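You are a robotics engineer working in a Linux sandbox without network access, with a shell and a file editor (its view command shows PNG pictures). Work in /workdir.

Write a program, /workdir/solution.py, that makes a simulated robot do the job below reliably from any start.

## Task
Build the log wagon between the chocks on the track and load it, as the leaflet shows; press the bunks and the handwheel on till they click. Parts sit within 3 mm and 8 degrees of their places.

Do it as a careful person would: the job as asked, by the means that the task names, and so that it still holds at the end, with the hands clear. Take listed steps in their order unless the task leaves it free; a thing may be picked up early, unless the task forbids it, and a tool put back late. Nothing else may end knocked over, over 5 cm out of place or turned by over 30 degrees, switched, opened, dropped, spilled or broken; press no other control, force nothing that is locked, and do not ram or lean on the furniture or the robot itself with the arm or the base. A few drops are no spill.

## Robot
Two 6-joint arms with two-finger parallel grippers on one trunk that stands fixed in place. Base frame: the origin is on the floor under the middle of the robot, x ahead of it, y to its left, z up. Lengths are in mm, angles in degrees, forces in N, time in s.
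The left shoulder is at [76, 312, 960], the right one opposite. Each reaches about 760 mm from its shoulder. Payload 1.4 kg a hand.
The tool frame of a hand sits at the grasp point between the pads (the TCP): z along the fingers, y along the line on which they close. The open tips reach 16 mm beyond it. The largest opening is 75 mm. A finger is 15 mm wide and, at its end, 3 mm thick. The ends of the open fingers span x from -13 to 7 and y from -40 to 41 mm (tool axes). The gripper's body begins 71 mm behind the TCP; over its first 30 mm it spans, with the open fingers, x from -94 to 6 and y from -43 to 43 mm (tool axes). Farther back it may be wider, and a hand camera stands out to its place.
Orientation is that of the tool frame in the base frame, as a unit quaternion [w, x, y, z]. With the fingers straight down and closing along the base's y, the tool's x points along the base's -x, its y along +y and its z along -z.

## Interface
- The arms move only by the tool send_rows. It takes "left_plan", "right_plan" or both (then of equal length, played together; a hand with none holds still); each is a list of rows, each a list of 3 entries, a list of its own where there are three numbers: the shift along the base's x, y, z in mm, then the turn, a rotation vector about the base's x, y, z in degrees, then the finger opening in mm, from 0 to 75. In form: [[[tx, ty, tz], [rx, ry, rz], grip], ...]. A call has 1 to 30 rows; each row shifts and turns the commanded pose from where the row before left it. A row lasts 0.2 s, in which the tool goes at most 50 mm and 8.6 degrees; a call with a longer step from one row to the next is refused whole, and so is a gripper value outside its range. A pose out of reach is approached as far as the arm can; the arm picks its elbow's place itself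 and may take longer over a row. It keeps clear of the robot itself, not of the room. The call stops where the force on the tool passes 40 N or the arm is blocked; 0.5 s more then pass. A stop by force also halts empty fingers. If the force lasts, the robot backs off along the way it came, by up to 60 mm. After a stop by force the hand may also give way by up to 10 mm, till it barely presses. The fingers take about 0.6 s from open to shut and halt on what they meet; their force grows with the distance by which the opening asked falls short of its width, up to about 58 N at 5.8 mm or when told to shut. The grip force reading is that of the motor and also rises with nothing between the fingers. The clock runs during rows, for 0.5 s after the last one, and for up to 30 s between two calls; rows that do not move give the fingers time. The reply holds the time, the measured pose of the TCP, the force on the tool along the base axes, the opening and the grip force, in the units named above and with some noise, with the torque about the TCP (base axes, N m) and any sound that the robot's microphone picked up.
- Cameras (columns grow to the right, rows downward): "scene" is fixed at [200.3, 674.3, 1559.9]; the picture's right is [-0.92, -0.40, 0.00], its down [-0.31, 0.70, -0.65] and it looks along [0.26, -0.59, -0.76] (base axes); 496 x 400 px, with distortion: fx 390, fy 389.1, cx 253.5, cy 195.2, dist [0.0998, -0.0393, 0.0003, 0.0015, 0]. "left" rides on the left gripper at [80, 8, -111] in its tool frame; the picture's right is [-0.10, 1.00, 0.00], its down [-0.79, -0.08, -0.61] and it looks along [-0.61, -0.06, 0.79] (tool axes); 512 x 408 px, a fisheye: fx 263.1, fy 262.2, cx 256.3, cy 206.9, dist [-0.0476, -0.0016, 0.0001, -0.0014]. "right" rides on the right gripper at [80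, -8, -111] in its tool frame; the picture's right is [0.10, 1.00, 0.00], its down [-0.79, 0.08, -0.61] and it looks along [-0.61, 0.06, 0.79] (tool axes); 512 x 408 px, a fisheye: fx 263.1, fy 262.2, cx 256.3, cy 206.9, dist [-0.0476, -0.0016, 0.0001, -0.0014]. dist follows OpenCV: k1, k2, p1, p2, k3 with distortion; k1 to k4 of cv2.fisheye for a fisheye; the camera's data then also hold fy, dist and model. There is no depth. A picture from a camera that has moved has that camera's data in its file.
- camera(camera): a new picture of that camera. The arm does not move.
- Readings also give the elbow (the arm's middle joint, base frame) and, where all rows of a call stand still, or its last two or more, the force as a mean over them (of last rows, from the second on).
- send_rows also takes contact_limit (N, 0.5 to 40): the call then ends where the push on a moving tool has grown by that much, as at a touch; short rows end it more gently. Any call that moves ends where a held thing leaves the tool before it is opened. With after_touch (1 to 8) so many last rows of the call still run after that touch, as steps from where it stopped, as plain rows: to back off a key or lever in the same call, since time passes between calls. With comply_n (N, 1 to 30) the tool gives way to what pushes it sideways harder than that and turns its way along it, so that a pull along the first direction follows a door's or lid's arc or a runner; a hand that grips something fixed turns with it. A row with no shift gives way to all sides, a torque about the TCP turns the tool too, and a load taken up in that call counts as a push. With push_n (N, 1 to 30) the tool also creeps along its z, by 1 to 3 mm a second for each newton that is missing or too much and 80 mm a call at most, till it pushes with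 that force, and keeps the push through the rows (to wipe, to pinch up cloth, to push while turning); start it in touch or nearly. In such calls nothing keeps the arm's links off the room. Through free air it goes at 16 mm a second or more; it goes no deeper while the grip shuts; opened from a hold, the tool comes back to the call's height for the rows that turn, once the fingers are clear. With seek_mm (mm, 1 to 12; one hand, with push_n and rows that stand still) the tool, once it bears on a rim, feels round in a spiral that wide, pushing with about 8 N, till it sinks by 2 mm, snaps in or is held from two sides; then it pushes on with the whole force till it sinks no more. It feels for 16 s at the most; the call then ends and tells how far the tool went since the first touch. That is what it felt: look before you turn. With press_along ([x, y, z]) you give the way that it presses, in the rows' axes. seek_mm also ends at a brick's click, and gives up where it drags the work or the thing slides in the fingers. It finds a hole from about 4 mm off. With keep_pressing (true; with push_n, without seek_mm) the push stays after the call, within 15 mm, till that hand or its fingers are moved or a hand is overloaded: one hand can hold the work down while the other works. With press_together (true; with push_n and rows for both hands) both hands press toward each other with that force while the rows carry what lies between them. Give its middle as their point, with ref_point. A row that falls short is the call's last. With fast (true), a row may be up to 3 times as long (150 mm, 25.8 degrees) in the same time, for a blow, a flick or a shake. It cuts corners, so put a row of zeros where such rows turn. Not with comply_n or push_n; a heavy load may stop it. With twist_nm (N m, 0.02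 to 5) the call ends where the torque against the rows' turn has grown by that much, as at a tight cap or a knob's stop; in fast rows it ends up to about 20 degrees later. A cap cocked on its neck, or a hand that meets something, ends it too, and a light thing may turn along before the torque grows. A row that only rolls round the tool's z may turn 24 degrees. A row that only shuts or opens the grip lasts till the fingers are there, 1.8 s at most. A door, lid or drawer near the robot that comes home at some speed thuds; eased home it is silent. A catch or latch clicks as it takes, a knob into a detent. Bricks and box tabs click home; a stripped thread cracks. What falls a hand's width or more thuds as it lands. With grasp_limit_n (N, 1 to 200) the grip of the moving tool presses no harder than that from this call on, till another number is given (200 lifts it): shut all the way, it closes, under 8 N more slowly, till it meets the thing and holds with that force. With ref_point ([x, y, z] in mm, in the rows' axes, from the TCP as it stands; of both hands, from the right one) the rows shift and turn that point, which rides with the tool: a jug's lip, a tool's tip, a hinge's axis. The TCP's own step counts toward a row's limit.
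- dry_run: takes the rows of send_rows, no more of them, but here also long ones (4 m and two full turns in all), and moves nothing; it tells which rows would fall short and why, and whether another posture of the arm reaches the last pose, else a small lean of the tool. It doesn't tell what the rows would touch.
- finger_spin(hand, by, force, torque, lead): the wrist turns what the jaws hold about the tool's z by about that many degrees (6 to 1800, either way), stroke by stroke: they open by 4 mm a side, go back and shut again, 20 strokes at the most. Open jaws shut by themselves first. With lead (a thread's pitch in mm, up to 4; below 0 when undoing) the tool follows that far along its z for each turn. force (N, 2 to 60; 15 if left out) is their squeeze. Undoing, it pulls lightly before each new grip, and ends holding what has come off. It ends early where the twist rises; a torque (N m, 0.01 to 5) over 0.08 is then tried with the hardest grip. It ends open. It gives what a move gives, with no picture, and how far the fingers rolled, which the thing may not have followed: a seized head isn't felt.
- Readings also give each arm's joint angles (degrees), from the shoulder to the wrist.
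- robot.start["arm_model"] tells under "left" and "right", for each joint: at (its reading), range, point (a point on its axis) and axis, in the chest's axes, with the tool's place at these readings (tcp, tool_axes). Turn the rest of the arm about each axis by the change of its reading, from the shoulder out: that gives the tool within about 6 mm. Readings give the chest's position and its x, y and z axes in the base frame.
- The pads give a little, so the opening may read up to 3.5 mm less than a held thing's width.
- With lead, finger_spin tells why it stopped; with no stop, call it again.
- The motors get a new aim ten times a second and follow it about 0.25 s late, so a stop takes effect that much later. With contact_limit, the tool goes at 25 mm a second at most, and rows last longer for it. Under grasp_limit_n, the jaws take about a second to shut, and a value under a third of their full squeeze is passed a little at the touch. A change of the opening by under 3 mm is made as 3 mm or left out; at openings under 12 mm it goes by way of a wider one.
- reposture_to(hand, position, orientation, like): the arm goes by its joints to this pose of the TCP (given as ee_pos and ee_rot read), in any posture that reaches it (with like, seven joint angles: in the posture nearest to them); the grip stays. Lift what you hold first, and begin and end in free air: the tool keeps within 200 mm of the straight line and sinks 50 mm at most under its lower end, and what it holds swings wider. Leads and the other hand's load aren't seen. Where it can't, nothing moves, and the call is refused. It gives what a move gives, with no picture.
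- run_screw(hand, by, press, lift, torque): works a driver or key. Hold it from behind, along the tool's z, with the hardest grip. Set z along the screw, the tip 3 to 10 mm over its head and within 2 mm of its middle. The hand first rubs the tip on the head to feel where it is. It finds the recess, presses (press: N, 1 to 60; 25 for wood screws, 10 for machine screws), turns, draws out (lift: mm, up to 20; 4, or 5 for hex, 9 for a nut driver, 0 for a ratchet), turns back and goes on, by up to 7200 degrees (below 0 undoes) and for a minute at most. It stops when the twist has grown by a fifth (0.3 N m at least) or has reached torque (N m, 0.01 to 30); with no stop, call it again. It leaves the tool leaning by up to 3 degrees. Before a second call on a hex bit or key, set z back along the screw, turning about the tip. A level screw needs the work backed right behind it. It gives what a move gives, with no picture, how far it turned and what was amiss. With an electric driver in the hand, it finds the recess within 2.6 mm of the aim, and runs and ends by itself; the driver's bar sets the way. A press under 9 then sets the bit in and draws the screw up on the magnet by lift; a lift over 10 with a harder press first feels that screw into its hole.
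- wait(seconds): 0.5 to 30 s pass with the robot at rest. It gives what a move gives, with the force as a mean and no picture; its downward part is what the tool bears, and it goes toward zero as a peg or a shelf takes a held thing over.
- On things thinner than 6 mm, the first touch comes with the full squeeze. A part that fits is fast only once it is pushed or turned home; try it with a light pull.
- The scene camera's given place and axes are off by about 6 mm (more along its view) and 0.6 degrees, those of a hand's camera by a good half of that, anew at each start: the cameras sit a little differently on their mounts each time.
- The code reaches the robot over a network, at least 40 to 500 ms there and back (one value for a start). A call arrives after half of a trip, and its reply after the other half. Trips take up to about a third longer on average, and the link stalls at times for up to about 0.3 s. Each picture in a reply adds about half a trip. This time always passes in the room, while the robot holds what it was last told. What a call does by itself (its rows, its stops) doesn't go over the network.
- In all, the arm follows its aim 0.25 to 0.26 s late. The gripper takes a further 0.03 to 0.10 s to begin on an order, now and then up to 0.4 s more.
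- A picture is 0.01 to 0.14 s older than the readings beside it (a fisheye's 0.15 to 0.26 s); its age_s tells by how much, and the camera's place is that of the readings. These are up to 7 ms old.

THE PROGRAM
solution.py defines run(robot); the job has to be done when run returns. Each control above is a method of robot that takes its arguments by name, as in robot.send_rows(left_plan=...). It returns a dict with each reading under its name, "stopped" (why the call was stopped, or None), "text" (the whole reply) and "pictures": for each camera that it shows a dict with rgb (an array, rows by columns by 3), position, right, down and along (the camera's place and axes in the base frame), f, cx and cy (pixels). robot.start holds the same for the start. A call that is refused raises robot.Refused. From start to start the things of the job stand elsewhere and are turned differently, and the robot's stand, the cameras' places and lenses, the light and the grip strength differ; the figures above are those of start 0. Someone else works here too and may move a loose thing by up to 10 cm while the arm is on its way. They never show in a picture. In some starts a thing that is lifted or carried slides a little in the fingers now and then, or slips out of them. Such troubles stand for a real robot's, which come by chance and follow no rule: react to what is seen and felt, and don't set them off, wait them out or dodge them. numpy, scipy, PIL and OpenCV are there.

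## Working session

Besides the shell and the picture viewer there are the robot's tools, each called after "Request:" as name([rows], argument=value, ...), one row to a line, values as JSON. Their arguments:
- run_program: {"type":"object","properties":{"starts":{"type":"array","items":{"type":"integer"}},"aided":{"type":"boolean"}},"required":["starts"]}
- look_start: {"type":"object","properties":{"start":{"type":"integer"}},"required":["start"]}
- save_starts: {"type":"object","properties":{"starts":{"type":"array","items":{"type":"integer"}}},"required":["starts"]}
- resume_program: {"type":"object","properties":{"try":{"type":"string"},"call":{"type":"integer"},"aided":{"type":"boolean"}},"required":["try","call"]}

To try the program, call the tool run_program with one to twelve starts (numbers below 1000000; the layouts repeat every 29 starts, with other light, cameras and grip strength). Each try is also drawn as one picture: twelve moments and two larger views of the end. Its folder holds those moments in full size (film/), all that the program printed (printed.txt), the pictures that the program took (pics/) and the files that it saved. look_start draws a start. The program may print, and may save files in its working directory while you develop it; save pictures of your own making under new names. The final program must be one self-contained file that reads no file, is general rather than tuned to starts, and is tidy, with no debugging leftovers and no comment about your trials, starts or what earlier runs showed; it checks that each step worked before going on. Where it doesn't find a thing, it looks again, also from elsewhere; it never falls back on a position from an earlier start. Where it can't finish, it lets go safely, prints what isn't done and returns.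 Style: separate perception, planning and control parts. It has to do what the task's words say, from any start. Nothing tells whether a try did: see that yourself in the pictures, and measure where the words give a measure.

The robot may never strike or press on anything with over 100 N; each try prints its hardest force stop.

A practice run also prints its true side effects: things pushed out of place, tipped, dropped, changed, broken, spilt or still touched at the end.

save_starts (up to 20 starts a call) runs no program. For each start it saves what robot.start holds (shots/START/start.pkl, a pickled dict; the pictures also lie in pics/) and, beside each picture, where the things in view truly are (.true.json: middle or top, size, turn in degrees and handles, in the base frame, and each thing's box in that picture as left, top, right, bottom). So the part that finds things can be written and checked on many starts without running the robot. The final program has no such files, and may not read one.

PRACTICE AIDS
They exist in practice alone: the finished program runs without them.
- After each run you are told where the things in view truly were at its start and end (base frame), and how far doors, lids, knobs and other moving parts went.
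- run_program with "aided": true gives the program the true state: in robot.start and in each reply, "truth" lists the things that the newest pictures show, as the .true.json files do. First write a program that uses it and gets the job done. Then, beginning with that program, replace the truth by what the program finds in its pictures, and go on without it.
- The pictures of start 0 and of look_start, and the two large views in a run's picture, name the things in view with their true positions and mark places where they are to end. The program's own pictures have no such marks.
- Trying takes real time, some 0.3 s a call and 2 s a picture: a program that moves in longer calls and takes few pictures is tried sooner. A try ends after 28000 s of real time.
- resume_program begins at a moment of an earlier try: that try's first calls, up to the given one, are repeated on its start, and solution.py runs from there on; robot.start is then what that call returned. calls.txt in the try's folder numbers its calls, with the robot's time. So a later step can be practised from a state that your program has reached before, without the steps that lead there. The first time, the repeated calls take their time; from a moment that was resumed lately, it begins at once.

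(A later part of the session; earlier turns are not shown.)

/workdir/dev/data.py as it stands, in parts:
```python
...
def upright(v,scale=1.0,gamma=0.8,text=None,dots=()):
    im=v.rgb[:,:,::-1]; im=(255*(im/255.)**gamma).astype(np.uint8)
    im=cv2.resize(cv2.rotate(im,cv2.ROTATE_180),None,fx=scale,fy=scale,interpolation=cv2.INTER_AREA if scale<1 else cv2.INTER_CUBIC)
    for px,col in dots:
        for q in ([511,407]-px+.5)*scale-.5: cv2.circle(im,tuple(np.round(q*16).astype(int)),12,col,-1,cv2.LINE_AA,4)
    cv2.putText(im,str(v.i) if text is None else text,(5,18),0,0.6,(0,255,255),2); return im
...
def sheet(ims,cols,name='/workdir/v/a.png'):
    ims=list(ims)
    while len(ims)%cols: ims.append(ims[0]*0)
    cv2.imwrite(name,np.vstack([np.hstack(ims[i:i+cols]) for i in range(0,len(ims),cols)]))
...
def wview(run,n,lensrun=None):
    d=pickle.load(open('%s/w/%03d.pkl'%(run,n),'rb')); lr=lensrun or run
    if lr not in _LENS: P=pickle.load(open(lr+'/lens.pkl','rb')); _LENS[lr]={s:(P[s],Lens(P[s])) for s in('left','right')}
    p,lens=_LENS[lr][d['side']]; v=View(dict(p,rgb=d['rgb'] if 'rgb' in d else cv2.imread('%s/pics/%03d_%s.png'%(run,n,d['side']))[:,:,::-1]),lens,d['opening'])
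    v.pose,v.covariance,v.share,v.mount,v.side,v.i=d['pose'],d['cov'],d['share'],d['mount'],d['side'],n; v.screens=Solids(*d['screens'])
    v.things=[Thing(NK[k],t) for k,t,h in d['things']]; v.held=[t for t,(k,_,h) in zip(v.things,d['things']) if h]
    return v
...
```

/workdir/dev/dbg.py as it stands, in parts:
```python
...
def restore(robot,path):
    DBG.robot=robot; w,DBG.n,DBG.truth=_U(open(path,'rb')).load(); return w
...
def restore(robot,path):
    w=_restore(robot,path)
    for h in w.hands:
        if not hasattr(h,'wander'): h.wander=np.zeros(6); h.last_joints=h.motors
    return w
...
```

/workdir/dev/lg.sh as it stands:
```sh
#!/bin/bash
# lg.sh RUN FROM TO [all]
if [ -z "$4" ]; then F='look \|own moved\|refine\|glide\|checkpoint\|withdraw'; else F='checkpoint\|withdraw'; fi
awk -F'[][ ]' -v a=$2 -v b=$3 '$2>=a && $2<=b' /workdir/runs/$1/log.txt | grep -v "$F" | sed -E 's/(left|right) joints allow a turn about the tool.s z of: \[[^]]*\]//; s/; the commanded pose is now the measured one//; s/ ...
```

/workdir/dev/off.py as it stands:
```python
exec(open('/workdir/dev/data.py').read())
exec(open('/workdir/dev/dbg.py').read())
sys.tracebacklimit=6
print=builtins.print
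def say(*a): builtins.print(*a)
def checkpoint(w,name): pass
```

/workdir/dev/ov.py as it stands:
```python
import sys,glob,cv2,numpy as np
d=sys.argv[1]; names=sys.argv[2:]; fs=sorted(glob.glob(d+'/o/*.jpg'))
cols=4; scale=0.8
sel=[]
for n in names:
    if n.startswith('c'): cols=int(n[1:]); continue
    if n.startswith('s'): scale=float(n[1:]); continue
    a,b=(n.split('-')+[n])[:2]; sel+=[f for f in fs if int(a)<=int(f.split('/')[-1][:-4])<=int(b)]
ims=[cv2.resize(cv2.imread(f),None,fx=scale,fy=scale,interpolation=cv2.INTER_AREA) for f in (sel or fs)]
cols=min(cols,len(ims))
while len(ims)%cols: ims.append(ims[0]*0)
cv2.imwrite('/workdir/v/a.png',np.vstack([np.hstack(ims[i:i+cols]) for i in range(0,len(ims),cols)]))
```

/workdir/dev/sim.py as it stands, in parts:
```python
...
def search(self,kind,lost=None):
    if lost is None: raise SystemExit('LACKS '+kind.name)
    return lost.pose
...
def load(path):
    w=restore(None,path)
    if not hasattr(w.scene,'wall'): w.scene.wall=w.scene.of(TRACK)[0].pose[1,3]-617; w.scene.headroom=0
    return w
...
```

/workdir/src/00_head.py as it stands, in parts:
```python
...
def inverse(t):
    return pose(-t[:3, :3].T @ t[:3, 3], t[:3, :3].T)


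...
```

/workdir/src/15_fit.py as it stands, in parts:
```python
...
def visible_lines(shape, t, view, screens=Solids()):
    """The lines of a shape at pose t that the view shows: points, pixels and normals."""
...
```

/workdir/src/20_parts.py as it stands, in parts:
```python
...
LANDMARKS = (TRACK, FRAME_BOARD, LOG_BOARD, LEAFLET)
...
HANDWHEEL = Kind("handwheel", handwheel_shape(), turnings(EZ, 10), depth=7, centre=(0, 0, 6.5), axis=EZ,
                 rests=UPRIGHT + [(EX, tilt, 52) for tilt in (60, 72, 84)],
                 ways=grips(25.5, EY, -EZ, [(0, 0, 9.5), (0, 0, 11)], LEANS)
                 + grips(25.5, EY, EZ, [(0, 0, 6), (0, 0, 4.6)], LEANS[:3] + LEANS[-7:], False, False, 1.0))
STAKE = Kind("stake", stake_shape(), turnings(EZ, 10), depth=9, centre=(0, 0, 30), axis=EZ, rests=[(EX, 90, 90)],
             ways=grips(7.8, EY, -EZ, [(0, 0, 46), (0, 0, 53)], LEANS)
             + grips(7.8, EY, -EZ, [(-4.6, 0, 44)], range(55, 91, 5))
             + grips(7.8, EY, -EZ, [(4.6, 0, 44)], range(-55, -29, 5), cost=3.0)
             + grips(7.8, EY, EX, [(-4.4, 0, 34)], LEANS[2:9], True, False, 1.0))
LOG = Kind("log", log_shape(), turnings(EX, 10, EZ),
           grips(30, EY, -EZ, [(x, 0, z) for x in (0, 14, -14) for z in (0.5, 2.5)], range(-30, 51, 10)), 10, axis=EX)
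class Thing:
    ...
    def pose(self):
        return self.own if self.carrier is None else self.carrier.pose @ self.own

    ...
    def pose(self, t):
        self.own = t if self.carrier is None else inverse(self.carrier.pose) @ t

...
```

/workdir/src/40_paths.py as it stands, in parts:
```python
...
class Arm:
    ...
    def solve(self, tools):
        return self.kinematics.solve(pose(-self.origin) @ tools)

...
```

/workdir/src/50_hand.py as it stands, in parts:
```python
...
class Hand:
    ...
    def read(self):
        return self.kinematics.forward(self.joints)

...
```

```bash
cd /workdir; cat src/15_fit.py; sed -n 95,156p src/05_solids.py
```

```text
# ======================================================================================================
# Perception: fitting shapes to the edges in pictures
# ======================================================================================================

def sample(image, pixels):
    """The image's values at an array of pixels that has two dimensions."""
    pixels = pixels.astype(np.float32)
    return cv2.remap(image, pixels[..., 0], pixels[..., 1], cv2.INTER_LINEAR, borderMode=cv2.BORDER_REPLICATE)


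def in_picture(view, points, tangents):
    """Pixels and unit normals of lines in the picture, and which of them the picture shows."""
    pixels = view.project(points)
    normals = unit(view.project(points + 0.5 * tangents) - pixels)[:, ::-1] * [-1, 1]
    return pixels, normals, view.shows(pixels)


def nearest_edges(view, pixels, normals, reach):
    """How far along each normal the likeliest edge lies (px), and how clear it is (0 to 1)."""
    offsets = np.arange(-reach - 1, reach + 1.01, 0.5)
    line = pixels[:, None] + offsets[:, None] * normals[:, None]
    side = normals[:, None, ::-1] * [-1, 1]
    profile = sum(sample(view.tone, line + k * side) for k in (-1, 0, 1)) / 3
    slope = np.linalg.norm(profile[:, 2:] - profile[:, :-2], axis=2)
    strength = slope / (0.03 * profile[:, 1:-1].mean(2) + view.noise)
    offsets, middle = offsets[2:-2], slope[:, 1:-1]
    peak = (middle >= slope[:, :-2]) & (middle > slope[:, 2:])
    merit = peak * np.sqrt(strength[:, 1:-1]) * np.exp(-(offsets / reach) ** 2)
    best, rows = merit.argmax(1), np.arange(len(pixels))
    a, b, c = slope[rows, best], slope[rows, best + 1], slope[rows, best + 2]
    fine = 0.25 * (a - c) / np.minimum(a - 2 * b + c, -1e-6)
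    clear = np.clip((strength[rows, best + 1] - 0.7) / 1.8, 0, 1) * (merit[rows, best] > 0)
    return offsets[best] + np.clip(fine, -0.3, 0.3), clear


def pixel_jacobian(view, points, pixels, normals, pivot):
    """How far lines move along their normals (px) when their points are nudged about the pivot."""
    moved = view.project(points[:, None] + 0.1 * np.eye(3)) - pixels[:, None]
    gradient = (moved * normals[:, None]).sum(2) / 0.1
    return np.c_[gradient, np.cross(points - pivot, gradient)]


def visible_lines(shape, t, view, screens=Solids()):
    """The lines of a shape at pose t that the view shows: points, pixels and normals."""
    eye = view.pose[:3, 3]
    points, tangents = shape.outline(apply(inverse(t), eye))
    points, tangents = apply(t, points), tangents @ t[:3, :3].T
    pixels, normals, shown = in_picture(view, points, tangents)
    if not isinstance(shape, Fingers):
        shown &= ~view.fingers_hide(points)
        shown[shown] = ~(view.screens + screens).hides(points[shown], eye, skin=-0.4)
    return points[shown], pixels[shown], normals[shown]


def spread_prior(spread, rot=np.eye(3)):
    """Information matrix from standard deviations (mm, degrees) along the axes of rot."""
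    weights = 1 / (np.array(spread, float) * [1, 1, 1, *[np.pi / 180] * 3]) ** 2
    both = np.kron(np.eye(2), rot)
    return both @ np.diag(weights) @ both.T


class Fit:
    """A fitted pose, with the share of the shape's lines that the pictures bear out."""

    def __init__(self, t, support=0.0, count=0, information=np.zeros((6, 6))):
        self.pose, self.support, self.count, self.information, self.merit = t, support, count, information, support


def edge_terms(shape, t, view, reach, screens):
    """For each visible line: how it moves with the shape, how far off its edge lies, and how clear that is."""
    points, pixels, normals = visible_lines(shape, t, view, screens)
    if not len(points):
        return np.zeros((0, 6)), np.zeros(0), np.zeros(0)
    jac = pixel_jacobian(view, points, pixels, normals, t[:3, 3])
    if not isinstance(shape, Fingers) and np.ptp(shape.hull, axis=0).max() < 100:  # the size of a small thing in a picture doesn't tell how far it is
        sight = unit(points.mean(0) - view.pose[:3, 3])
        jac -= np.outer(jac[:, :3] @ sight, np.r_[sight, np.cross(points.mean(0) - t[:3, 3], sight)])
    return jac, *nearest_edges(view, pixels, normals, reach)


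def support(jac, offset, clear, step):
    return (clear * np.exp(-((offset - jac @ step) / 0.8) ** 2)).sum() / (len(offset) + 5)


def robust_step(jac, offset, clear, reach, prior, pull):
    """The step that brings the lines onto their edges, the information gained, and the lines' support."""
    step = np.zeros(len(prior))
    for width in (reach, 0.5 * reach, 0.3 * reach):
        weight = clear / (1 + ((offset - jac @ step) / width) ** 2) ** 2
        information = jac.T @ (jac * weight[:, None])
        step = np.linalg.solve(information + prior, jac.T @ (weight * offset) + pull)
    return step, information, support(jac, offset, clear, step)


def fit_shape(shape, t, views, prior, reaches=(5, 4, 3, 2, 1.5, 1.5), screens=Solids(), anchor=None):
    """Moves the shape onto the edges of the views, held by the prior at the anchor (or where it began)."""
    anchor = t if anchor is None else anchor
    result = Fit(t)
    for reach in reaches:
        jac, offset, clear = map(np.concatenate, zip(*(edge_terms(shape, t, view, reach, screens) for view in views)))
        if len(offset) < 8:
            return Fit(t)
        step, information, share = robust_step(jac, offset, clear, reach, prior, prior @ difference(anchor, t))
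        t = nudged(t, step)
        result = Fit(t, share, len(offset), information)
    return result


def best_fit(shape, guesses, views, prior, screens, merit):
    """The fit of most merit that starts from one of the guesses."""
    fits = sorted((fit_shape(shape, guess, views[:3], prior, (5, 4, 3, 2), screens) for guess in guesses), key=merit)
    return max((fit_shape(shape, fit.pose, views, prior, (3, 2, 1.5), screens) for fit in fits[-3:]), key=merit)


def adjust(priors, views, screens, reaches=(5, 4, 3, 2, 1.5, 1.5)):
    """Moves things and cameras together until the things' lines lie on the pictures' edges.

    priors tells for each thing how firmly it is held to its place on its carrier, which may be a view or
    another of the things. Gives each thing's Fit; the views get their new poses and covariances."""
    nodes = [*views, *priors]
    part = {node: slice(6 * k, 6 * k + 6) for k, node in enumerate(nodes)}
    prior = linalg.block_diag(*(np.linalg.inv(view.covariance) for view in views), *priors.values())
    anchors = {view: view.pose for view in views} | {thing: thing.own for thing in priors}

    def motion(node, point):
        """How the unknowns move what rides with a node, as a nudge about a point."""
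        matrix = np.zeros((6, len(prior)))
        while node is not None:
            if node in part:
                matrix[:, part[node]] = np.eye(6)
                matrix[:3, part[node]][:, 3:] = np.cross(point - node.pose[:3, 3], np.eye(3))
            node = getattr(node, "carrier", None)
        return matrix

    for reach in reaches:
        terms = {}
        for thing, view in itertools.product(priors, views):
            t = thing.pose
            jac, offset, clear = edge_terms(thing.kind.shape, t, view, reach, screens[thing])
            terms[thing, view] = jac @ (motion(thing, t[:3, 3]) - motion(view, t[:3, 3])), offset, clear
        pull = np.concatenate([difference(node.pose @ inverse(getattr(node, "own", node.pose)) @ anchors[node], node.pose)
                               for node in nodes])
        step, information, _ = robust_step(*map(np.concatenate, zip(*terms.values())), reach, prior, prior @ pull)
        for node in nodes:
            node.pose = nudged(node.pose, step[part[node]])
    covariance = np.linalg.inv(information + prior)
    for view in views:
        own = np.linalg.inv(view.covariance)
        view.covariance = combined(own, np.linalg.inv(covariance[part[view], part[view]]) - own)
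    fits = {}
    for thing in priors:
        shown = [terms[thing, view] for view in views]
        fits[thing] = Fit(thing.pose, support(*map(np.concatenate, zip(*shown)), step), sum(len(term[1]) for term in shown))
        fits[thing].each = [(round(support(*term, step), 2), len(term[1])) for term in shown]
    return fits
        for sign in (-1, 1) if is_round else ():
            points, outward = circle(t[:3, 3] + sign * half[2] * axes[2], half[0], step, t[:3, :3])
            found.append(np.stack(np.broadcast_arrays(points, outward, sign * axes[2]), 1))
        for k, a, b in () if is_round else itertools.product(range(3), (-1, 1), (-1, 1)):
            i, j = (k + 1) % 3, (k + 2) % 3
            points = t[:3, 3] + a * half[i] * axes[i] + b * half[j] * axes[j] + np.outer(spaced(half[k], step), axes[k])
            found.append(np.stack(np.broadcast_arrays(points, a * axes[i], b * axes[j]), 1))
    return np.concatenate(found)


def thinned(points, count):
    """So many of the points, spread evenly."""
    chosen, room = [], np.linalg.norm(points - points.mean(0), axis=1) + 1e3
    for _ in range(min(count, len(points))):
        chosen.append(points[room.argmax()])
        room = np.minimum(room, np.linalg.norm(points - chosen[-1], axis=1))
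    return np.array(chosen)


class Shape:
    """A rigid thing as the cameras see it: its body, and the lines that show on it."""

    def __init__(self, body, step=3.0, drawn=None, rings=()):
        self.body, self.step = body, step
        self.drawn = body if drawn is None else drawn
        edges = sharp_edges(self.drawn, step)
        point, one, other = edges.transpose(1, 0, 2)
        free = [body.distance(point + 0.3 * (a * one + b * other)) > 0 for a, b in ((1, -1), (-1, 1), (1, 1))]
        self.kept = (free[0] == free[1]) & free[2]
        edges = edges[self.kept]
        lines = [np.stack([edges[:, 0], np.cross(edges[:, 1], edges[:, 2]), edges[:, 1], edges[:, 2]], 1)]
        for centre, radius, normal in rings:
            rot = cylinder((0, 0, 0), normal, 1).poses[0, :3, :3]
            points, outward = circle(np.array(centre, float), radius, step / 2, rot)
            lines.append(np.stack(np.broadcast_arrays(points, np.cross(rot[:, 2], outward), rot[:, 2], rot[:, 2]), 1))
        self.lines = np.concatenate(lines)
        self.hull = sharp_edges(body, 8.0)[:, 0]
        shafts = [t[:3, 3] + np.outer(spaced(half[2], 10), t[:3, 2]) + side * half[0] * t[:3, k]
                  for t, half in zip(body.poses[body.round], body.halves[body.round]) for k in (0, 1) for side in SIDES]
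        self.skin = thinned(np.concatenate([self.hull, *shafts]), 90)

    def outline(self, eye):
        """Points and directions of the lines that the eye (given in the shape's axes) sees."""
        points, tangents, one, other = self.lines.transpose(1, 0, 2)
        sight = unit(eye - points)
        facing = np.maximum((sight * one).sum(1), (sight * other).sum(1)) > 0.1
        points, tangents = [points[facing]], [tangents[facing]]
        for t, half in zip(self.drawn.poses[self.drawn.round], self.drawn.halves[self.drawn.round]):
            x, y, _ = (eye - t[:3, 3]) @ t[:3, :3]
            if half[2] < 1.5 or np.hypot(x, y) < 1.5 * half[0]:
                continue
            along = spaced(half[2], self.step)
            for side in (-1, 1):
                angle = np.arctan2(y, x) + side * np.arccos(half[0] / np.hypot(x, y))
                rim = t[:3, 3] + half[0] * (np.cos(angle) * t[:3, 0] + np.sin(angle) * t[:3, 1])
                points.append(rim + np.outer(along, t[:3, 2]))
                tangents.append(np.tile(t[:3, 2], (len(along), 1)))
        points, tangents = np.concatenate(points), np.concatenate(tangents)
        seen = ~self.body.hides(points, eye) & (np.abs((unit(eye - points) * tangents).sum(1)) < 0.95)
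        return points[seen], tangents[seen]
```

```bash
cd /workdir; W=190 dev/lg.sh 040_start0 280 320 a | grep -v "^[0-9]* look\|refine" | head -24; W=190 dev/lg.sh 040_start0 396 460 a | grep -v "^[0-9]* look" | head -40; rm -f v/a.png; python3 dev/ov.py runs/040_start0 280-303 396-425 s0.5 c6 | tail -1
```

```text
280 glide left left -1.3 off [-1.03 0.44] F [4.8 0.8 0.5] 1 calls
284 glide left left -3.3 off [-1.38 -0.28] F [-0.9 0.4 -0.9] 4 calls
288 coupler 0.64/90 0.43/68 own moved [-2.68 -0.28 3.36 -0.03 -2.75 0.32] at [583.22 232.73 805.15]
288 frame 0.80/247 0.86/310 own moved [ 0.11 0.35 -0.02 0.18 0. 0.51] at [583.38 103.49 774.67]
288 glide left left -2.9 off [2.12 2.59] F [ 5.3 1. -1.5] 0 calls
288 glide left left 0.1 off [2.11 3.34] F [ 5.3 1. -1.5] 0 calls
288 align [ 3.68 -2.17 8.66] 2.7
294 glide left left -0.2 off [0.18 0.01] F [ 7.6 1.8 -0.1] 6 calls
296 coupler 0.64/81 0.28/39 own moved [-1.41 -0.28 1.93 0.1 1.64 -0.02] at [580.8 230.23 796.35]
296 frame 0.80/245 0.85/310 own moved [ 0.15 -0.11 -0.21 -0.14 0.1 -0.09] at [583.27 103.33 774.47]
296 lower 3 [ 1.44 0.41 -0.19] 1.0 [ 7.6 1.8 -0.1]
296 glide left left -0.2 off [-0.44 1.43] F [ 7.6 1.8 -0.1] 0 calls
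298 coupler 0.64/73 0.34/45 own moved [ 0.24 -0.03 -1.55 0.56 -5.64 -0.22] at [580.92 230.28 797.96]
298 frame 0.79/246 0.87/310 own moved [ 0.03 0.04 0.06 0.03 -0.04 -0.04] at [583.3 103.27 774.55]
298 lower 0 [1.53 0.42 1.42] 6.5 [ 7.6 1.8 -0.1]
300 let_go [-6. -0.4 0. ]
302 coupler MISSING own moved [ 0. 0. 0. 0. -0. 0.] at [581.05 230.4 797.92]
302 frame 0.80/284 0.87/309 own moved [-0.07 0. 0.18 0.18 -0.1 -0.06] at [583.36 103.34 774.74]
302 PRINT left coupler: the coupler is not where it was
309 FIND coupler 1 3 views -> [] 9
317 FIND coupler 1 7 views -> [array([577.04, 265.41, 754.78])] 7
317 search [571.04 265.31 754.58]
317 PLAN left coupler [699.06 371.9 747.69] left cost 6.3 take [ 0.62 -0.38 -0.68] 55 put [ 0.61 0.35 -0.71] 51 stage [473.38 223.13 742. ] 4.7s
320 coupler 0.61/134 own moved [ 0.53 0.61 -0.33 1.68 0.07 1.83] at [699.68 372.29 741.37]
396 coupler 0.50/115 0.54/95 own moved [-0.59 0.24 0.04 0.16 0.51 2.25] at [580.46 228.14 796.55]
396 frame 0.73/343 0.68/586 own moved [-0.07 -0.05 -0.13 -0. 0.07 -0.05] at [582.88 102.74 774.48]
396 run RESULT left coupler [-0.08 0.29 0.13] 0.8
396 PLAN right coupler [576.28 264.99 754.65] left cost 1.9 take [ 0. -0.5 -0.87] 29 put [ 0. -0.5 -0.87] 19 stage [422.88 95.56 754.66] 1.5s
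401 coupler 0.63/66 own moved [ 0.27 -1.17 0.03 -2.39 0.1 -5.47] at [569.13 264.64 754.38]
404 coupler 0.66/77 own moved [ 0.4 0.83 0.03 -0.09 -0.06 4.05] at [569.94 264.26 754.5 ]
408 glide left left -0.3 off [-3.24 -0.13] F [ 4.7 -0.3 -2. ] 4 calls
410 take opening 10.9
413 coupler 0.63/42 own moved [-0.15 1.13 -0.51 1.93 -1.33 3.03] at [424.29 96.73 782.79]
415 coupler 0.64/42 own moved [ 0.94 0.1 -1.24 0.03 -0.03 0.43] at [422.22 97.88 763.04]
421 glide left left 0.1 off [ 0.75 -0.23] F [2.2 0.5 6.4] 6 calls
423 let_go [ 0.4 0.1 -2.1]
424 coupler 0.55/68 own moved [-1. 0.52 -0.03 3.01 1.78 -2.74] at [422.63 95.85 754.63]
424 set_down None
437 refine coupler [550.37 20.08 756.81] s0.40 p0.44 up 0.98 5 0.9s
437 refine coupler [549.05 46.98 753.15] s0.39 p0.43 up 0.97 5 1.0s
437 refine coupler [544.21 129.81 763.74] s0.36 p0.30 up 0.81 5 1.1s
437 refine coupler [543.39 102.33 765.07] s0.39 p0.36 up 0.05 5 1.2s
437 FIND coupler 1 6 views -> [] 8
446 refine coupler [548.85 18.55 754.79] s0.37 p0.43 up 1.00 5 2.1s
446 refine coupler [551.01 103.91 752.65] s0.43 p0.31 up 0.90 5 3.0s
446 refine coupler [548.31 -9.51 755.4 ] s0.40 p0.38 up 1.00 5 1.9s
446 refine coupler [545.96 142.09 762.73] s0.35 p0.35 up 0.94 5 2.0s
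446 FIND coupler 1 10 views -> [] 8
456 refine coupler [553.54 48.57 755.37] s0.41 p0.44 up -0.63 5 1.1s
456 refine coupler [553.04 131.46 751.43] s0.56 p0.29 up 0.78 5 2.0s
456 refine coupler [548.16 103.16 757.33] s0.38 p0.36 up 0.99 5 1.1s
456 refine coupler [546.59 169.68 760.26] s0.38 p0.38 up 0.96 5 1.2s
456 FIND coupler 1 15 views -> [] 7
```

View /workdir/v/a.png

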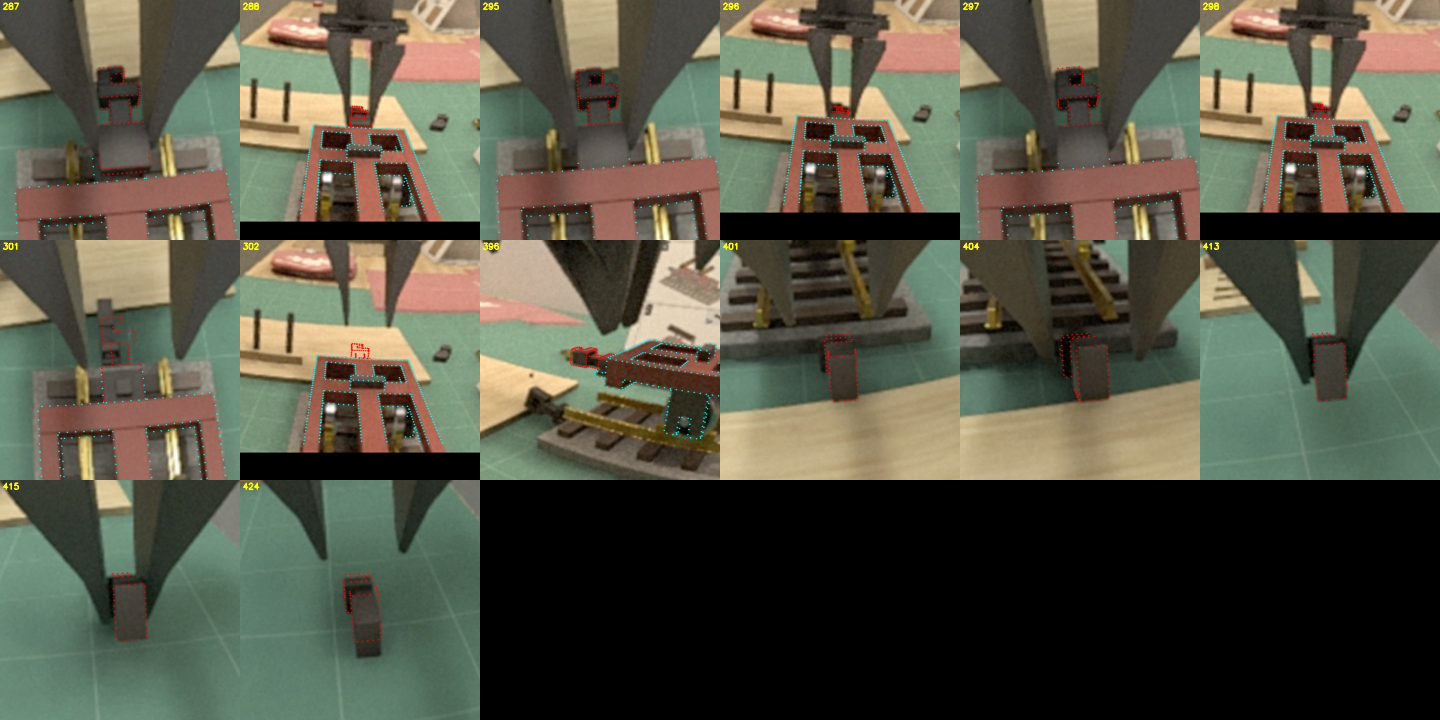

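```bash
cd /workdir; W=150 dev/lg.sh 040_start0 242 280 a | grep -v "refine" | sed 's/innov.*//' | head -40; echo; for s in 9 10; do echo "== $s"; grep "PRINT\|search\|drag\|RESULT\|stopped.*limit" runs/040_start$s/log.txt | sed -E 's/ +/ /g; s/run RESULT//; s/ [0-9]+s\]/]/' | cut -c1-110; done
```

```text
242 look 241 left share 0.94 
242 look 242 right share 0.92 
242 frame 0.72/495 0.69/707 own moved [-0.14 -0.19 -0.51 -0.22 0.45 -0.03] at [583.11 103.61 774.59]
242 run RESULT frame [ 0.27 -0.95 0.39] 0.5
242 PLAN left coupler [549.66 322.67 755.62] left cost 2.7 take [-0.02 0.17 -0.98] 34 put [ 0. -0.18 -0.98] 26 stage None 3.4s
246 look 246 left share 0.95 
246 coupler 0.81/102 own moved [-0. 0.19 -0.01 1.13 0.24 0.05] at [549.63 322.86 749.61]
249 look 249 left share 0.94 
249 coupler 0.73/102 own moved [-0.06 -0.02 0. 0.08 0.41 0.06] at [549.57 322.85 749.61]
253 glide left left -0.3 off [-0.21 -0.25] F [-6.4 0.6 0.3] 4 calls
256 look 256 left share 0.95 
256 coupler 0.70/92 own moved [-0.25 -0.3 1.42 0.01 -1.06 0.48] at [545.92 322.76 769.55]
256 take opening 17.0
261 look 260 left share 0.97 
261 look 261 right share 0.81 
261 coupler 0.68/93 0.59/84 own moved [ 1.21 0.11 -1.43 -0.27 0.94 -0.34] at [579.15 231.38 825.66]
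261 frame 0.83/261 0.86/311 own moved [-0.24 -0. -0.23 -0.16 0.18 0.12] at [583.12 103.73 774.36]
264 look 263 left share 0.97 
264 look 264 right share 0.80 
264 coupler 0.73/92 0.54/70 own moved [-0.63 0.1 0.66 -0.61 -1.05 0.25] at [587.29 232.82 812.76]
264 frame 0.80/245 0.84/309 own moved [-0.01 -0.04 0.31 -0.17 -0.11 0.04] at [583.08 103.67 774.68]
265 glide left left -2.0 off [-0.83 1.45] F [ 5.9 0.8 -0.5] 1 calls
268 glide left left 0.3 off [1.29 0.34] F [4.4 0.9 0.3] 3 calls
272 look 271 left share 0.97 
272 look 272 right share 0.79 
272 coupler 0.67/92 0.48/75 own moved [ 0.17 0.07 -0.11 -0.34 0.15 -0.16] at [582.75 230.42 811.39]
272 frame 0.81/247 0.86/309 own moved [-0.07 0.01 -0.08 -0.03 -0.01 -0.02] at [583.07 103.66 774.62]
275 glide left left -3.9 off [-2.46 -0.78] F [6.8 0.7 0.2] 3 calls
275 glide left left -0.9 off [-2.46 -0.03] F [6.8 0.7 0.2] 0 calls
279 look 278 left share 0.97 
279 look 279 right share 0.83 
279 coupler 0.75/92 0.49/77 own moved [-0.35 -0.03 0.3 0.26 -0.5 -0. ] at [582.91 232.22 811.39]
279 frame 0.78/248 0.84/309 own moved [-0.01 -0.05 0.05 -0.07 -0.03 -0.04] at [583.02 103.65 774.68]
280 glide left left -1.3 off [-1.03 0.44] F [4.8 0.8 0.5] 1 calls

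== 9
[103]  left wheelset [0.07 0.39 0.3 ] 0.7
[158]  right wheelset [-0.41 0.49 0.42] 0.4
[217]  frame [-0.52 -0.12 0.33] 0.1
[274]  left coupler [-0.82 0.13 0.14] 0.4
[308] PRINT right coupler: the coupler is not where it was
[322] search [319.57 -36.97 741.75]
[367]  right coupler [-0.34 -0.14 0.21] 0.7
[412]  left bunk [0.11 0.45 0.15] 0.3
[456]  right bunk [ 0.12 -0.04 0.33] 0.4
[548]  handwheel [-0.23 -0.67 0.47] 0.6
[614]  far stake of the right bunk [-0.32 -0.22 -0.61] 0.4
[659]  far stake of the left bunk [ 0.21 0.08 -0.43] 0.2
[708]  near stake of the right bunk [ 0.07 0.02 -0.3 ] 0.2
[754]  near stake of the left bunk [-0.19 0.23 -0.38] 0.3
[797]  far log [1.07 0.38 0.1 ] 0.3
[841] PRINT near log: the frame is not where it was
[1067] search None
[1071] PRINT near log: the frame is not where it was
[1290] search None
[1325] PRINT near log: the frame is not where it was
[1386] search [277.38 -39.45 734.41]
[1405] PRINT frame: the frame is not where it was
[1594] search None
[1598] PRINT frame: the frame is not where it was
[1788] search None
[1791] PRINT frame: the frame is not where it was
[1982] search None
[1985] PRINT frame: the frame is not where it was
[2172] search None
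[2173] PRINT CRASH File "solution.py", line 2575, in build
[2173] PRINT calls 2173 cpu 1103
== 10
[115]  left wheelset [ 0.17 -0.23 0.66] 0.7
[161]  right wheelset [-0.41 0.13 -0.02] 1.4
[222]  frame [0.22 0.92 0.29] 0.5
[296]  left coupler [-1.05 0.8 1.26] 4.8
[413] PRINT right coupler: the frame is not where it was
[611] search None
[628] PRINT frame: the frame is not where it was
[814] search None
[817] PRINT frame: the frame is not where it was
[1006] search None
[1010] PRINT frame: the frame is not where it was
[1197] search None
[1200] PRINT frame: the frame is not where it was
[1386] search None
[1389] PRINT frame: the frame is not where it was
[1576] search None
[1580] PRINT frame: the frame is not where it was
[1765] search None
[1770] PRINT frame: the frame is not where it was
[1772] PRINT Not done: frame, right coupler, left bunk, right bunk, handwheel, far stake of the right bunk, fa
[1772] PRINT calls 1772 cpu 1036
```

```bash
cd /workdir; cat > /tmp/a.py <<'E'
exec(open('/workdir/dev/off.py').read())
class R: pass
import glob,re
rows=[]
for s in (0,1,2,3,4,5,6,9,10,13,24,26):
    run='/workdir/runs/040_start%d'%s; w=restore(R(),sorted(glob.glob(run+'/cp_*.pkl'))[2]); H={'left':w.left,'right':w.right}
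    last={}
    for l in open(run+'/log.txt'):
        m=re.search(r'look (\d+) (\w+) share',l)
        if m: last[m[2]]=int(m[1])
        m=re.search(r'glide (\w+) left (\S+) off \[\s*(\S+)\s+(\S+)\s*\] F \[\s*(\S+)\s+(\S+)\s+(\S+)\s*\] (\d+) calls',l)
        if m and int(m[8])>0:
            d=pickle.load(open(run+'/w/%03d.pkl'%last[m[1]],'rb')); q=H[m[1]].arm.solve(d['pose']@inverse(d['mount']))
            rows.append((s,q[2],float(m[2]),np.hypot(float(m[3]),float(m[4])),float(m[7])))
rows=np.array(rows)
for a,b in ((0,30),(30,35),(35,40),(40,45),(45,50),(50,55),(55,60),(60,70),(70,90),(90,110),(110,180)):
    r=rows[(rows[:,1]>=a)&(rows[:,1]<b)]
    if len(r): print(a,b,len(r),'off med %.2f p90 %.2f'%(np.median(r[:,3]),np.percentile(r[:,3],90)),'under p10 %.1f'%np.percentile(r[:,2],10),sorted(set(r[:,0].astype(int).tolist())))
E
python3 /tmp/a.py 2>&1 | tail -12;  W=150 dev/lg.sh 040_start9 815 845 a | grep -v "refine" | sed 's/innov.*//' | head -40; rm -f v/a.png; python3 dev/ov.py runs/040_start9 812-845 s0.5 c6 | tail -1
```

```text
0 30 3 off med 3.47 p90 4.83 under p10 -0.1 [2]
30 35 25 off med 0.79 p90 3.57 under p10 -3.2 [0, 2, 3, 6, 9, 10, 24]
35 40 59 off med 0.75 p90 2.07 under p10 -2.2 [0, 1, 2, 3, 4, 5, 6, 9, 10, 24]
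40 45 115 off med 0.62 p90 1.64 under p10 -2.1 [0, 1, 2, 3, 5, 6, 9, 10, 13, 24, 26]
45 50 136 off med 0.59 p90 1.46 under p10 -2.0 [0, 1, 2, 3, 4, 5, 6, 9, 10, 13, 24]
50 55 141 off med 0.65 p90 1.83 under p10 -1.4 [0, 1, 2, 4, 5, 6, 9, 10, 13, 26]
55 60 127 off med 0.45 p90 1.18 under p10 -1.6 [0, 1, 2, 4, 5, 6, 9, 10, 13, 26]
60 70 97 off med 0.49 p90 1.20 under p10 -1.0 [1, 2, 3, 4, 5, 6, 9, 13, 26]
70 90 136 off med 0.51 p90 1.20 under p10 -1.0 [1, 2, 3, 4, 5, 6, 9, 10, 13, 24, 26]
90 110 111 off med 0.59 p90 1.44 under p10 -0.8 [0, 1, 2, 4, 5, 6, 9, 13, 24, 26]
110 180 102 off med 0.47 p90 1.24 under p10 -0.9 [0, 1, 2, 3, 4, 5, 6, 9, 10, 13, 24, 26]
817 look 817 right share 0.97 
817 log 0.68/73 own moved [ 1.34 -0.85 -4.33 -0.02 3.42 -0.56] at [470.89 45.5 864.78]
817 frame 0.75/271 own moved [-0.25 -0.05 0.23 -0.05 -0.09 -0. ] at [485.95 48.92 774.68]
823 glide right left 0.2 off [-0.24 0.49] F [-1.6 -2.9 0.9] 6 calls
827 glide right left -1.1 off [ 0.37 -0.39] F [-0.5 -0.2 0.9] 4 calls
830 look 830 right share 0.97 
830 log 0.61/76 own moved [ 1.95 -0.58 -3.52 -0.03 2.04 -0.45] at [470.36 46.17 865.79]
830 frame 0.71/271 own moved [-0.16 0.3 0.14 0.17 0.13 0.15] at [486.34 49.1 774.85]
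837 glide right left -1.5 off [-0.77 -0.44] F [-3.4 -3.3 2.3] 7 calls
838 glide right left 0.2 off [ 0.41 -0.24] F [-3.7 -4.5 0.8] 1 calls
841 look 841 right share 0.97 
841 log 0.54/70 own moved [-0.5 0.31 1.91 0.02 -1.27 0.31] at [473.26 48.47 861.02]
841 frame MISSING own moved [0. 0. 0. 0. 0. 0.] at [486.44 49.15 774.89]
841 PRINT near log: the frame is not where it was
```

View /workdir/v/a.png

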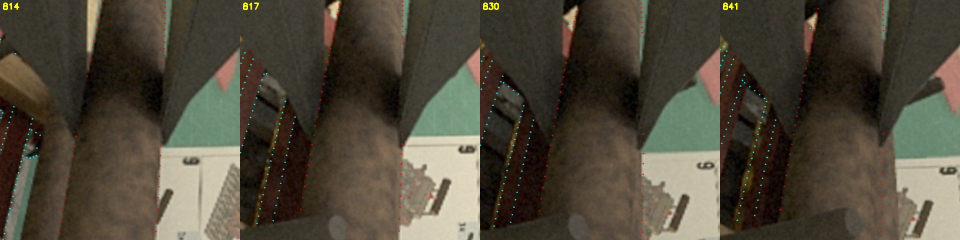

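```bash
cd /workdir; W=150 dev/lg.sh 040_start9 797 815 a | grep -v "refine" | sed 's/innov.*//' | head -20; cat > /tmp/a.py <<'E'
exec(open('/workdir/dev/off.py').read())
ims=[]
for n in (809,814,830,841):
    try: v=wview('/workdir/runs/040_start9',n)
    except Exception as e: print(e); continue
    dots=[(visible_lines(t.kind.shape,t.pose,v)[1],(0,0,255) if t in v.held else (255,255,0)) for t in v.things if t.kind in (LOG,STAKE,HANDWHEEL)]
    ims.append(upright(v,1.1,0.7,dots=dots))
sheet(ims,2)
E
rm -f v/a.png; python3 /tmp/a.py 2>&1 | tail -3
```

```text
797 look 796 right share 0.97 
797 look 797 left share 0.86 
797 log 0.57/109 0.75/82 own moved [ 0.2 0.4 -0.21 -0. 0.39 0.54] at [501.72 47.42 844.23]
797 frame 0.74/173 0.70/484 own moved [ 0.15 0.12 -0.05 0.08 -0.01 -0.13] at [485.79 48.5 774.16]
797 run RESULT far log [1.07 0.38 0.1 ] 0.3
797 PLAN near log [ 444.94 -255.31 765.19] right cost 4.4 take [-0.03 -0. -1. ] 46 put [ 0.64 0. -0.77] 38 stage None 6.4s
801 look 801 right share 0.86 
801 log 0.88/95 own moved [-0.01 -0.72 -0.29 -0.08 0. 0.09] at [ 444.92 -256.03 764.91]
804 look 804 right share 0.84 
804 log 0.88/94 own moved [-0.24 0.24 0.11 -0.24 0.01 0.04] at [ 444.68 -255.79 765.01]
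808 glide right left -1.2 off [-0.57 -0.28] F [-1. 0.4 0.3] 4 calls
811 look 811 right share 0.88 
811 log 0.83/80 own moved [-0.13 -0.03 0.36 0. -0.43 -0.01] at [ 443.3 -256.25 789.94]
811 take opening 28.9
814 look 814 right share 0.96 
814 log 0.80/75 own moved [-0.19 -0.01 0.04 -0. -0.16 -0.02] at [477.32 50.5 899.89]
814 frame 0.72/316 own moved [-0.05 -0.03 0.2 0.46 0.32 0.1 ] at [485.88 48.64 774.4 ]
[Errno 2] No such file or directory: '/workdir/runs/040_start9/w/809.pkl'
```

View /workdir/v/a.png

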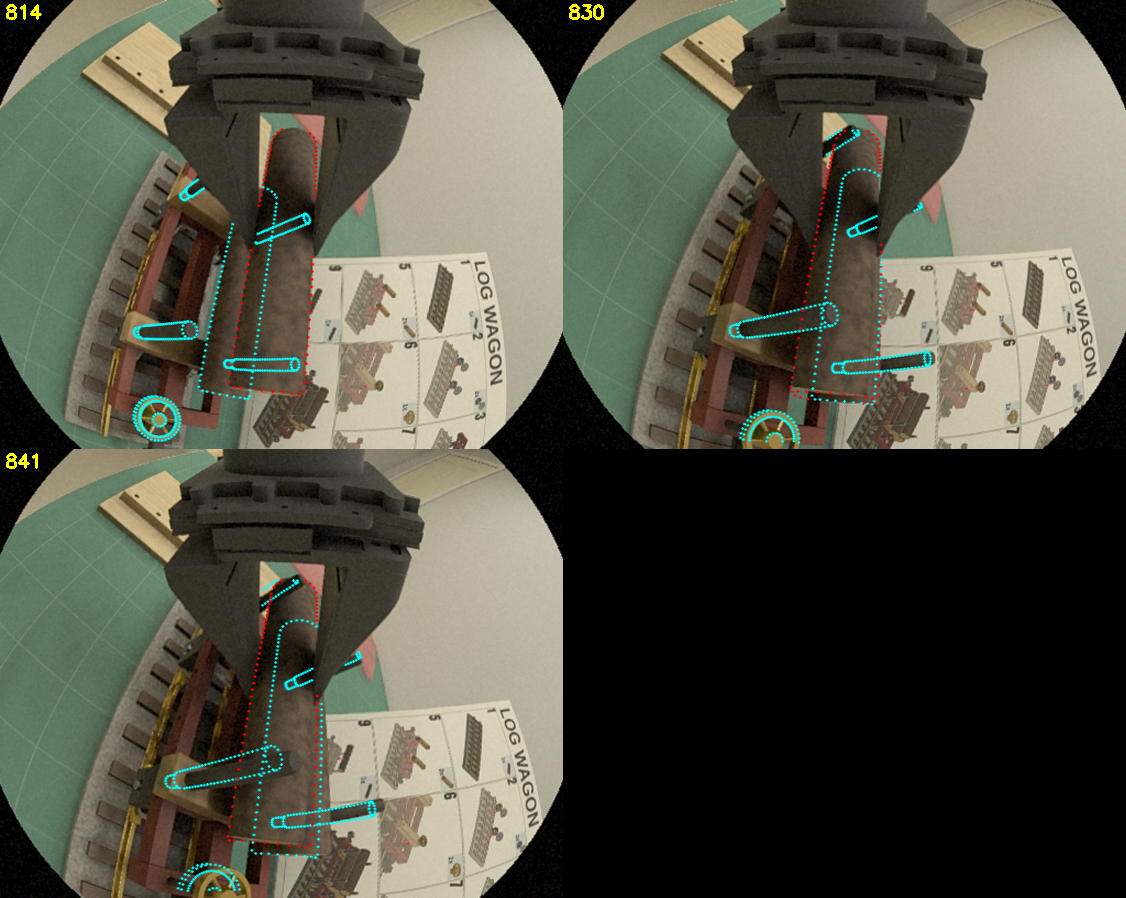

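```bash
cd /workdir; cat > /tmp/show.py <<'E'
exec(open('/workdir/dev/off.py').read())
import glob
ims=[]; sc=0.75; cols=3
for a in sys.argv[1:]:
    if a[0]=='s': sc=float(a[1:]); continue
    if a[0]=='c': cols=int(a[1:]); continue
    if a[0]=='r': run='/workdir/'+a; ns=np.array(sorted(int(os.path.basename(f)[:-4]) for f in glob.glob(run+'/w/*.pkl'))); lr=run if os.path.exists(run+'/lens.pkl') else sorted(glob.glob('/workdir/runs/*_'+run.split('_')[-1]+'/lens.pkl'))[-1].rsplit('/',1)[0]; continue
    n=ns[ns>=int(a)][0]; v=wview(run,n,lr)
    dots=[(visible_lines(t.kind.shape,t.pose,v)[1][::2],(0,0,255) if t in v.held else (255,255,0)) for t in v.things if t.kind not in LANDMARKS and np.linalg.norm(t.centre-v.pose[:3,3])<400]
    ims.append(upright(v,sc,0.7,dots=dots))
sheet(ims,cols)
E
cp /tmp/show.py dev/show.py; rm -f v/a.png; python3 dev/show.py s0.8 runs/040_start9 846 1068 1322 runs/040_start10 395 410 420 | tail -3; W=150 dev/lg.sh 040_start10 330 415 a | grep -v "refine\|look" | head -40
```

```text
332 coupler 0.60/72 own moved [ 0.31 1.71 -0.33 0.03 -0.16 -3.6 ] at [466.82 164.76 741.23]
338 glide right left 0.1 off [-0.37 -0.03] F [0.4 1.2 1. ] 6 calls
341 coupler 0.58/59 own moved [-1.36 -0.44 -0.06 -0.56 -3.29 -1.74] at [468.17 163.8 764.16]
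341 take opening 17.1
346 coupler 0.52/60 0.55/71 own moved [ 1.73 -0.39 -1.16 0.18 2.84 -0.33] at [582.77 -38.84 827.8 ]
346 frame 0.69/200 0.83/645 own moved [-0.56 0.52 -0.19 0.1 -0.06 0.1 ] at [578.23 94.67 774.49]
349 coupler 0.50/44 0.64/87 own moved [ 0.21 -0.35 0.26 0.73 1.2 0.79] at [577.22 -33.23 808.21]
349 frame 0.63/122 0.81/641 own moved [ 0.17 0.09 0. -0.02 -0.06 -0.12] at [578.2 94.51 774.4 ]
349 glide right left 0.0 off [-1.44 -1.19] F [ 8.2 2. -0.4] 0 calls
357 glide right left -0.6 off [-0.72 0.2 ] F [5.8 0.5 0.3] 8 calls
361 coupler 0.54/45 0.65/82 own moved [ 0.03 -0.22 -0.55 0.28 -0.41 0.13] at [578.39 -32.73 812.63]
361 frame 0.62/141 0.81/654 own moved [-0.02 -0.15 0.06 -0.01 0.1 0.24] at [577.95 94.51 774.41]
366 glide right left -1.1 off [0.38 0.78] F [2.8 1. 0. ] 5 calls
368 glide right left -0.3 off [ 0.28 -0.02] F [-4.3 -1.2 1.5] 2 calls
368 align [0.4 0.37 8.24] 5.2
371 glide right left 0.1 off [ 0.64 -0.02] F [6.3 1. 1.3] 3 calls
373 coupler 0.54/60 0.65/52 own moved [-0.25 -0.04 0.34 0.23 -0.52 -0.3 ] at [579.51 -30.64 798.76]
373 frame 0.62/118 0.82/654 own moved [-0.99 0.47 2.57 -0.06 2.93 -0.36] at [578.33 95.47 776.94]
373 lower 3 [-0.66 1.04 6.18] 6.0 [6.3 1. 1.3]
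377 coupler 0.57/51 0.65/77 own moved [ 0.54 -0.08 -0.27 0.14 0.67 0.12] at [578.05 -33.87 807.24]
377 frame 0.64/120 0.80/651 own moved [ 1.18 -0.31 -2.75 -0.01 -2.96 -0.1 ] at [577.98 94.31 774.18]
377 glide right left -0.5 off [-0.01 -1.58] F [-6.4 -2.1 0.2] 0 calls
380 glide right left -1.3 off [-0.72 -0.58] F [2.8 0.6 0. ] 3 calls
384 coupler 0.53/51 0.67/88 own moved [-0.11 0.01 0.02 0.39 -0.24 -0.81] at [579.12 -32.56 811.76]
384 frame 0.64/147 0.81/659 own moved [ 0.05 0.14 0.11 0.09 -0.03 -0.04] at [578.11 94.27 774.23]
388 glide right left 0.2 off [1.47 0.99] F [-8.2 -2.5 0.6] 4 calls
389 glide right left -2.3 off [-1.34 -0.72] F [7.4 0.5 0.8] 1 calls
393 coupler 0.62/43 0.62/86 own moved [ 0.11 -0.3 0.23 0.22 0.57 0.84] at [579.12 -32.71 807.96]
393 frame 0.63/119 0.79/651 own moved [-0.11 -0.28 -0.05 -0.01 0.01 0.38] at [577.79 94.36 774.17]
393 glide right left 0.0 off [ 0.47 -0.51] F [-6.4 -1.3 -0.1] 0 calls
396 glide right left -3.5 off [0.5 0.3] F [8. 1.1 0.2] 3 calls
396 align [0.07 0.6 5.03] 4.6
398 glide right left 0.0 off [-0.39 0.32] F [7.3 0.9 0.1] 2 calls
400 coupler 0.56/50 0.67/53 own moved [-0.17 -0.06 0.05 0.33 -0.43 -0.36] at [578.57 -30.77 799.37]
400 frame 0.63/102 0.82/643 own moved [-0.46 0.08 0.68 -0.02 0.88 -0.74] at [577.86 94.81 774.85]
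400 lower 3 [-0.27 1.53 4.21] 5.1 [7.3 0.9 0.1]
407 glide right left -0.5 off [0.78 0.11] F [ 8.4 -1.1 2.4] 7 calls
409 coupler 0.51/60 0.64/51 own moved [-0.23 0.32 -0.17 -0.9 -0.58 -0.35] at [577.6 -31.32 794.71]
409 frame 0.58/113 0.83/657 own moved [-0.75 -1.67 3.53 0.05 3.73 0.43] at [576.2 95.52 778.4 ]
409 lower 0 [-0.34 1.26 4.3 ] 6.2 [ 8.4 -1.1 2.4]
```

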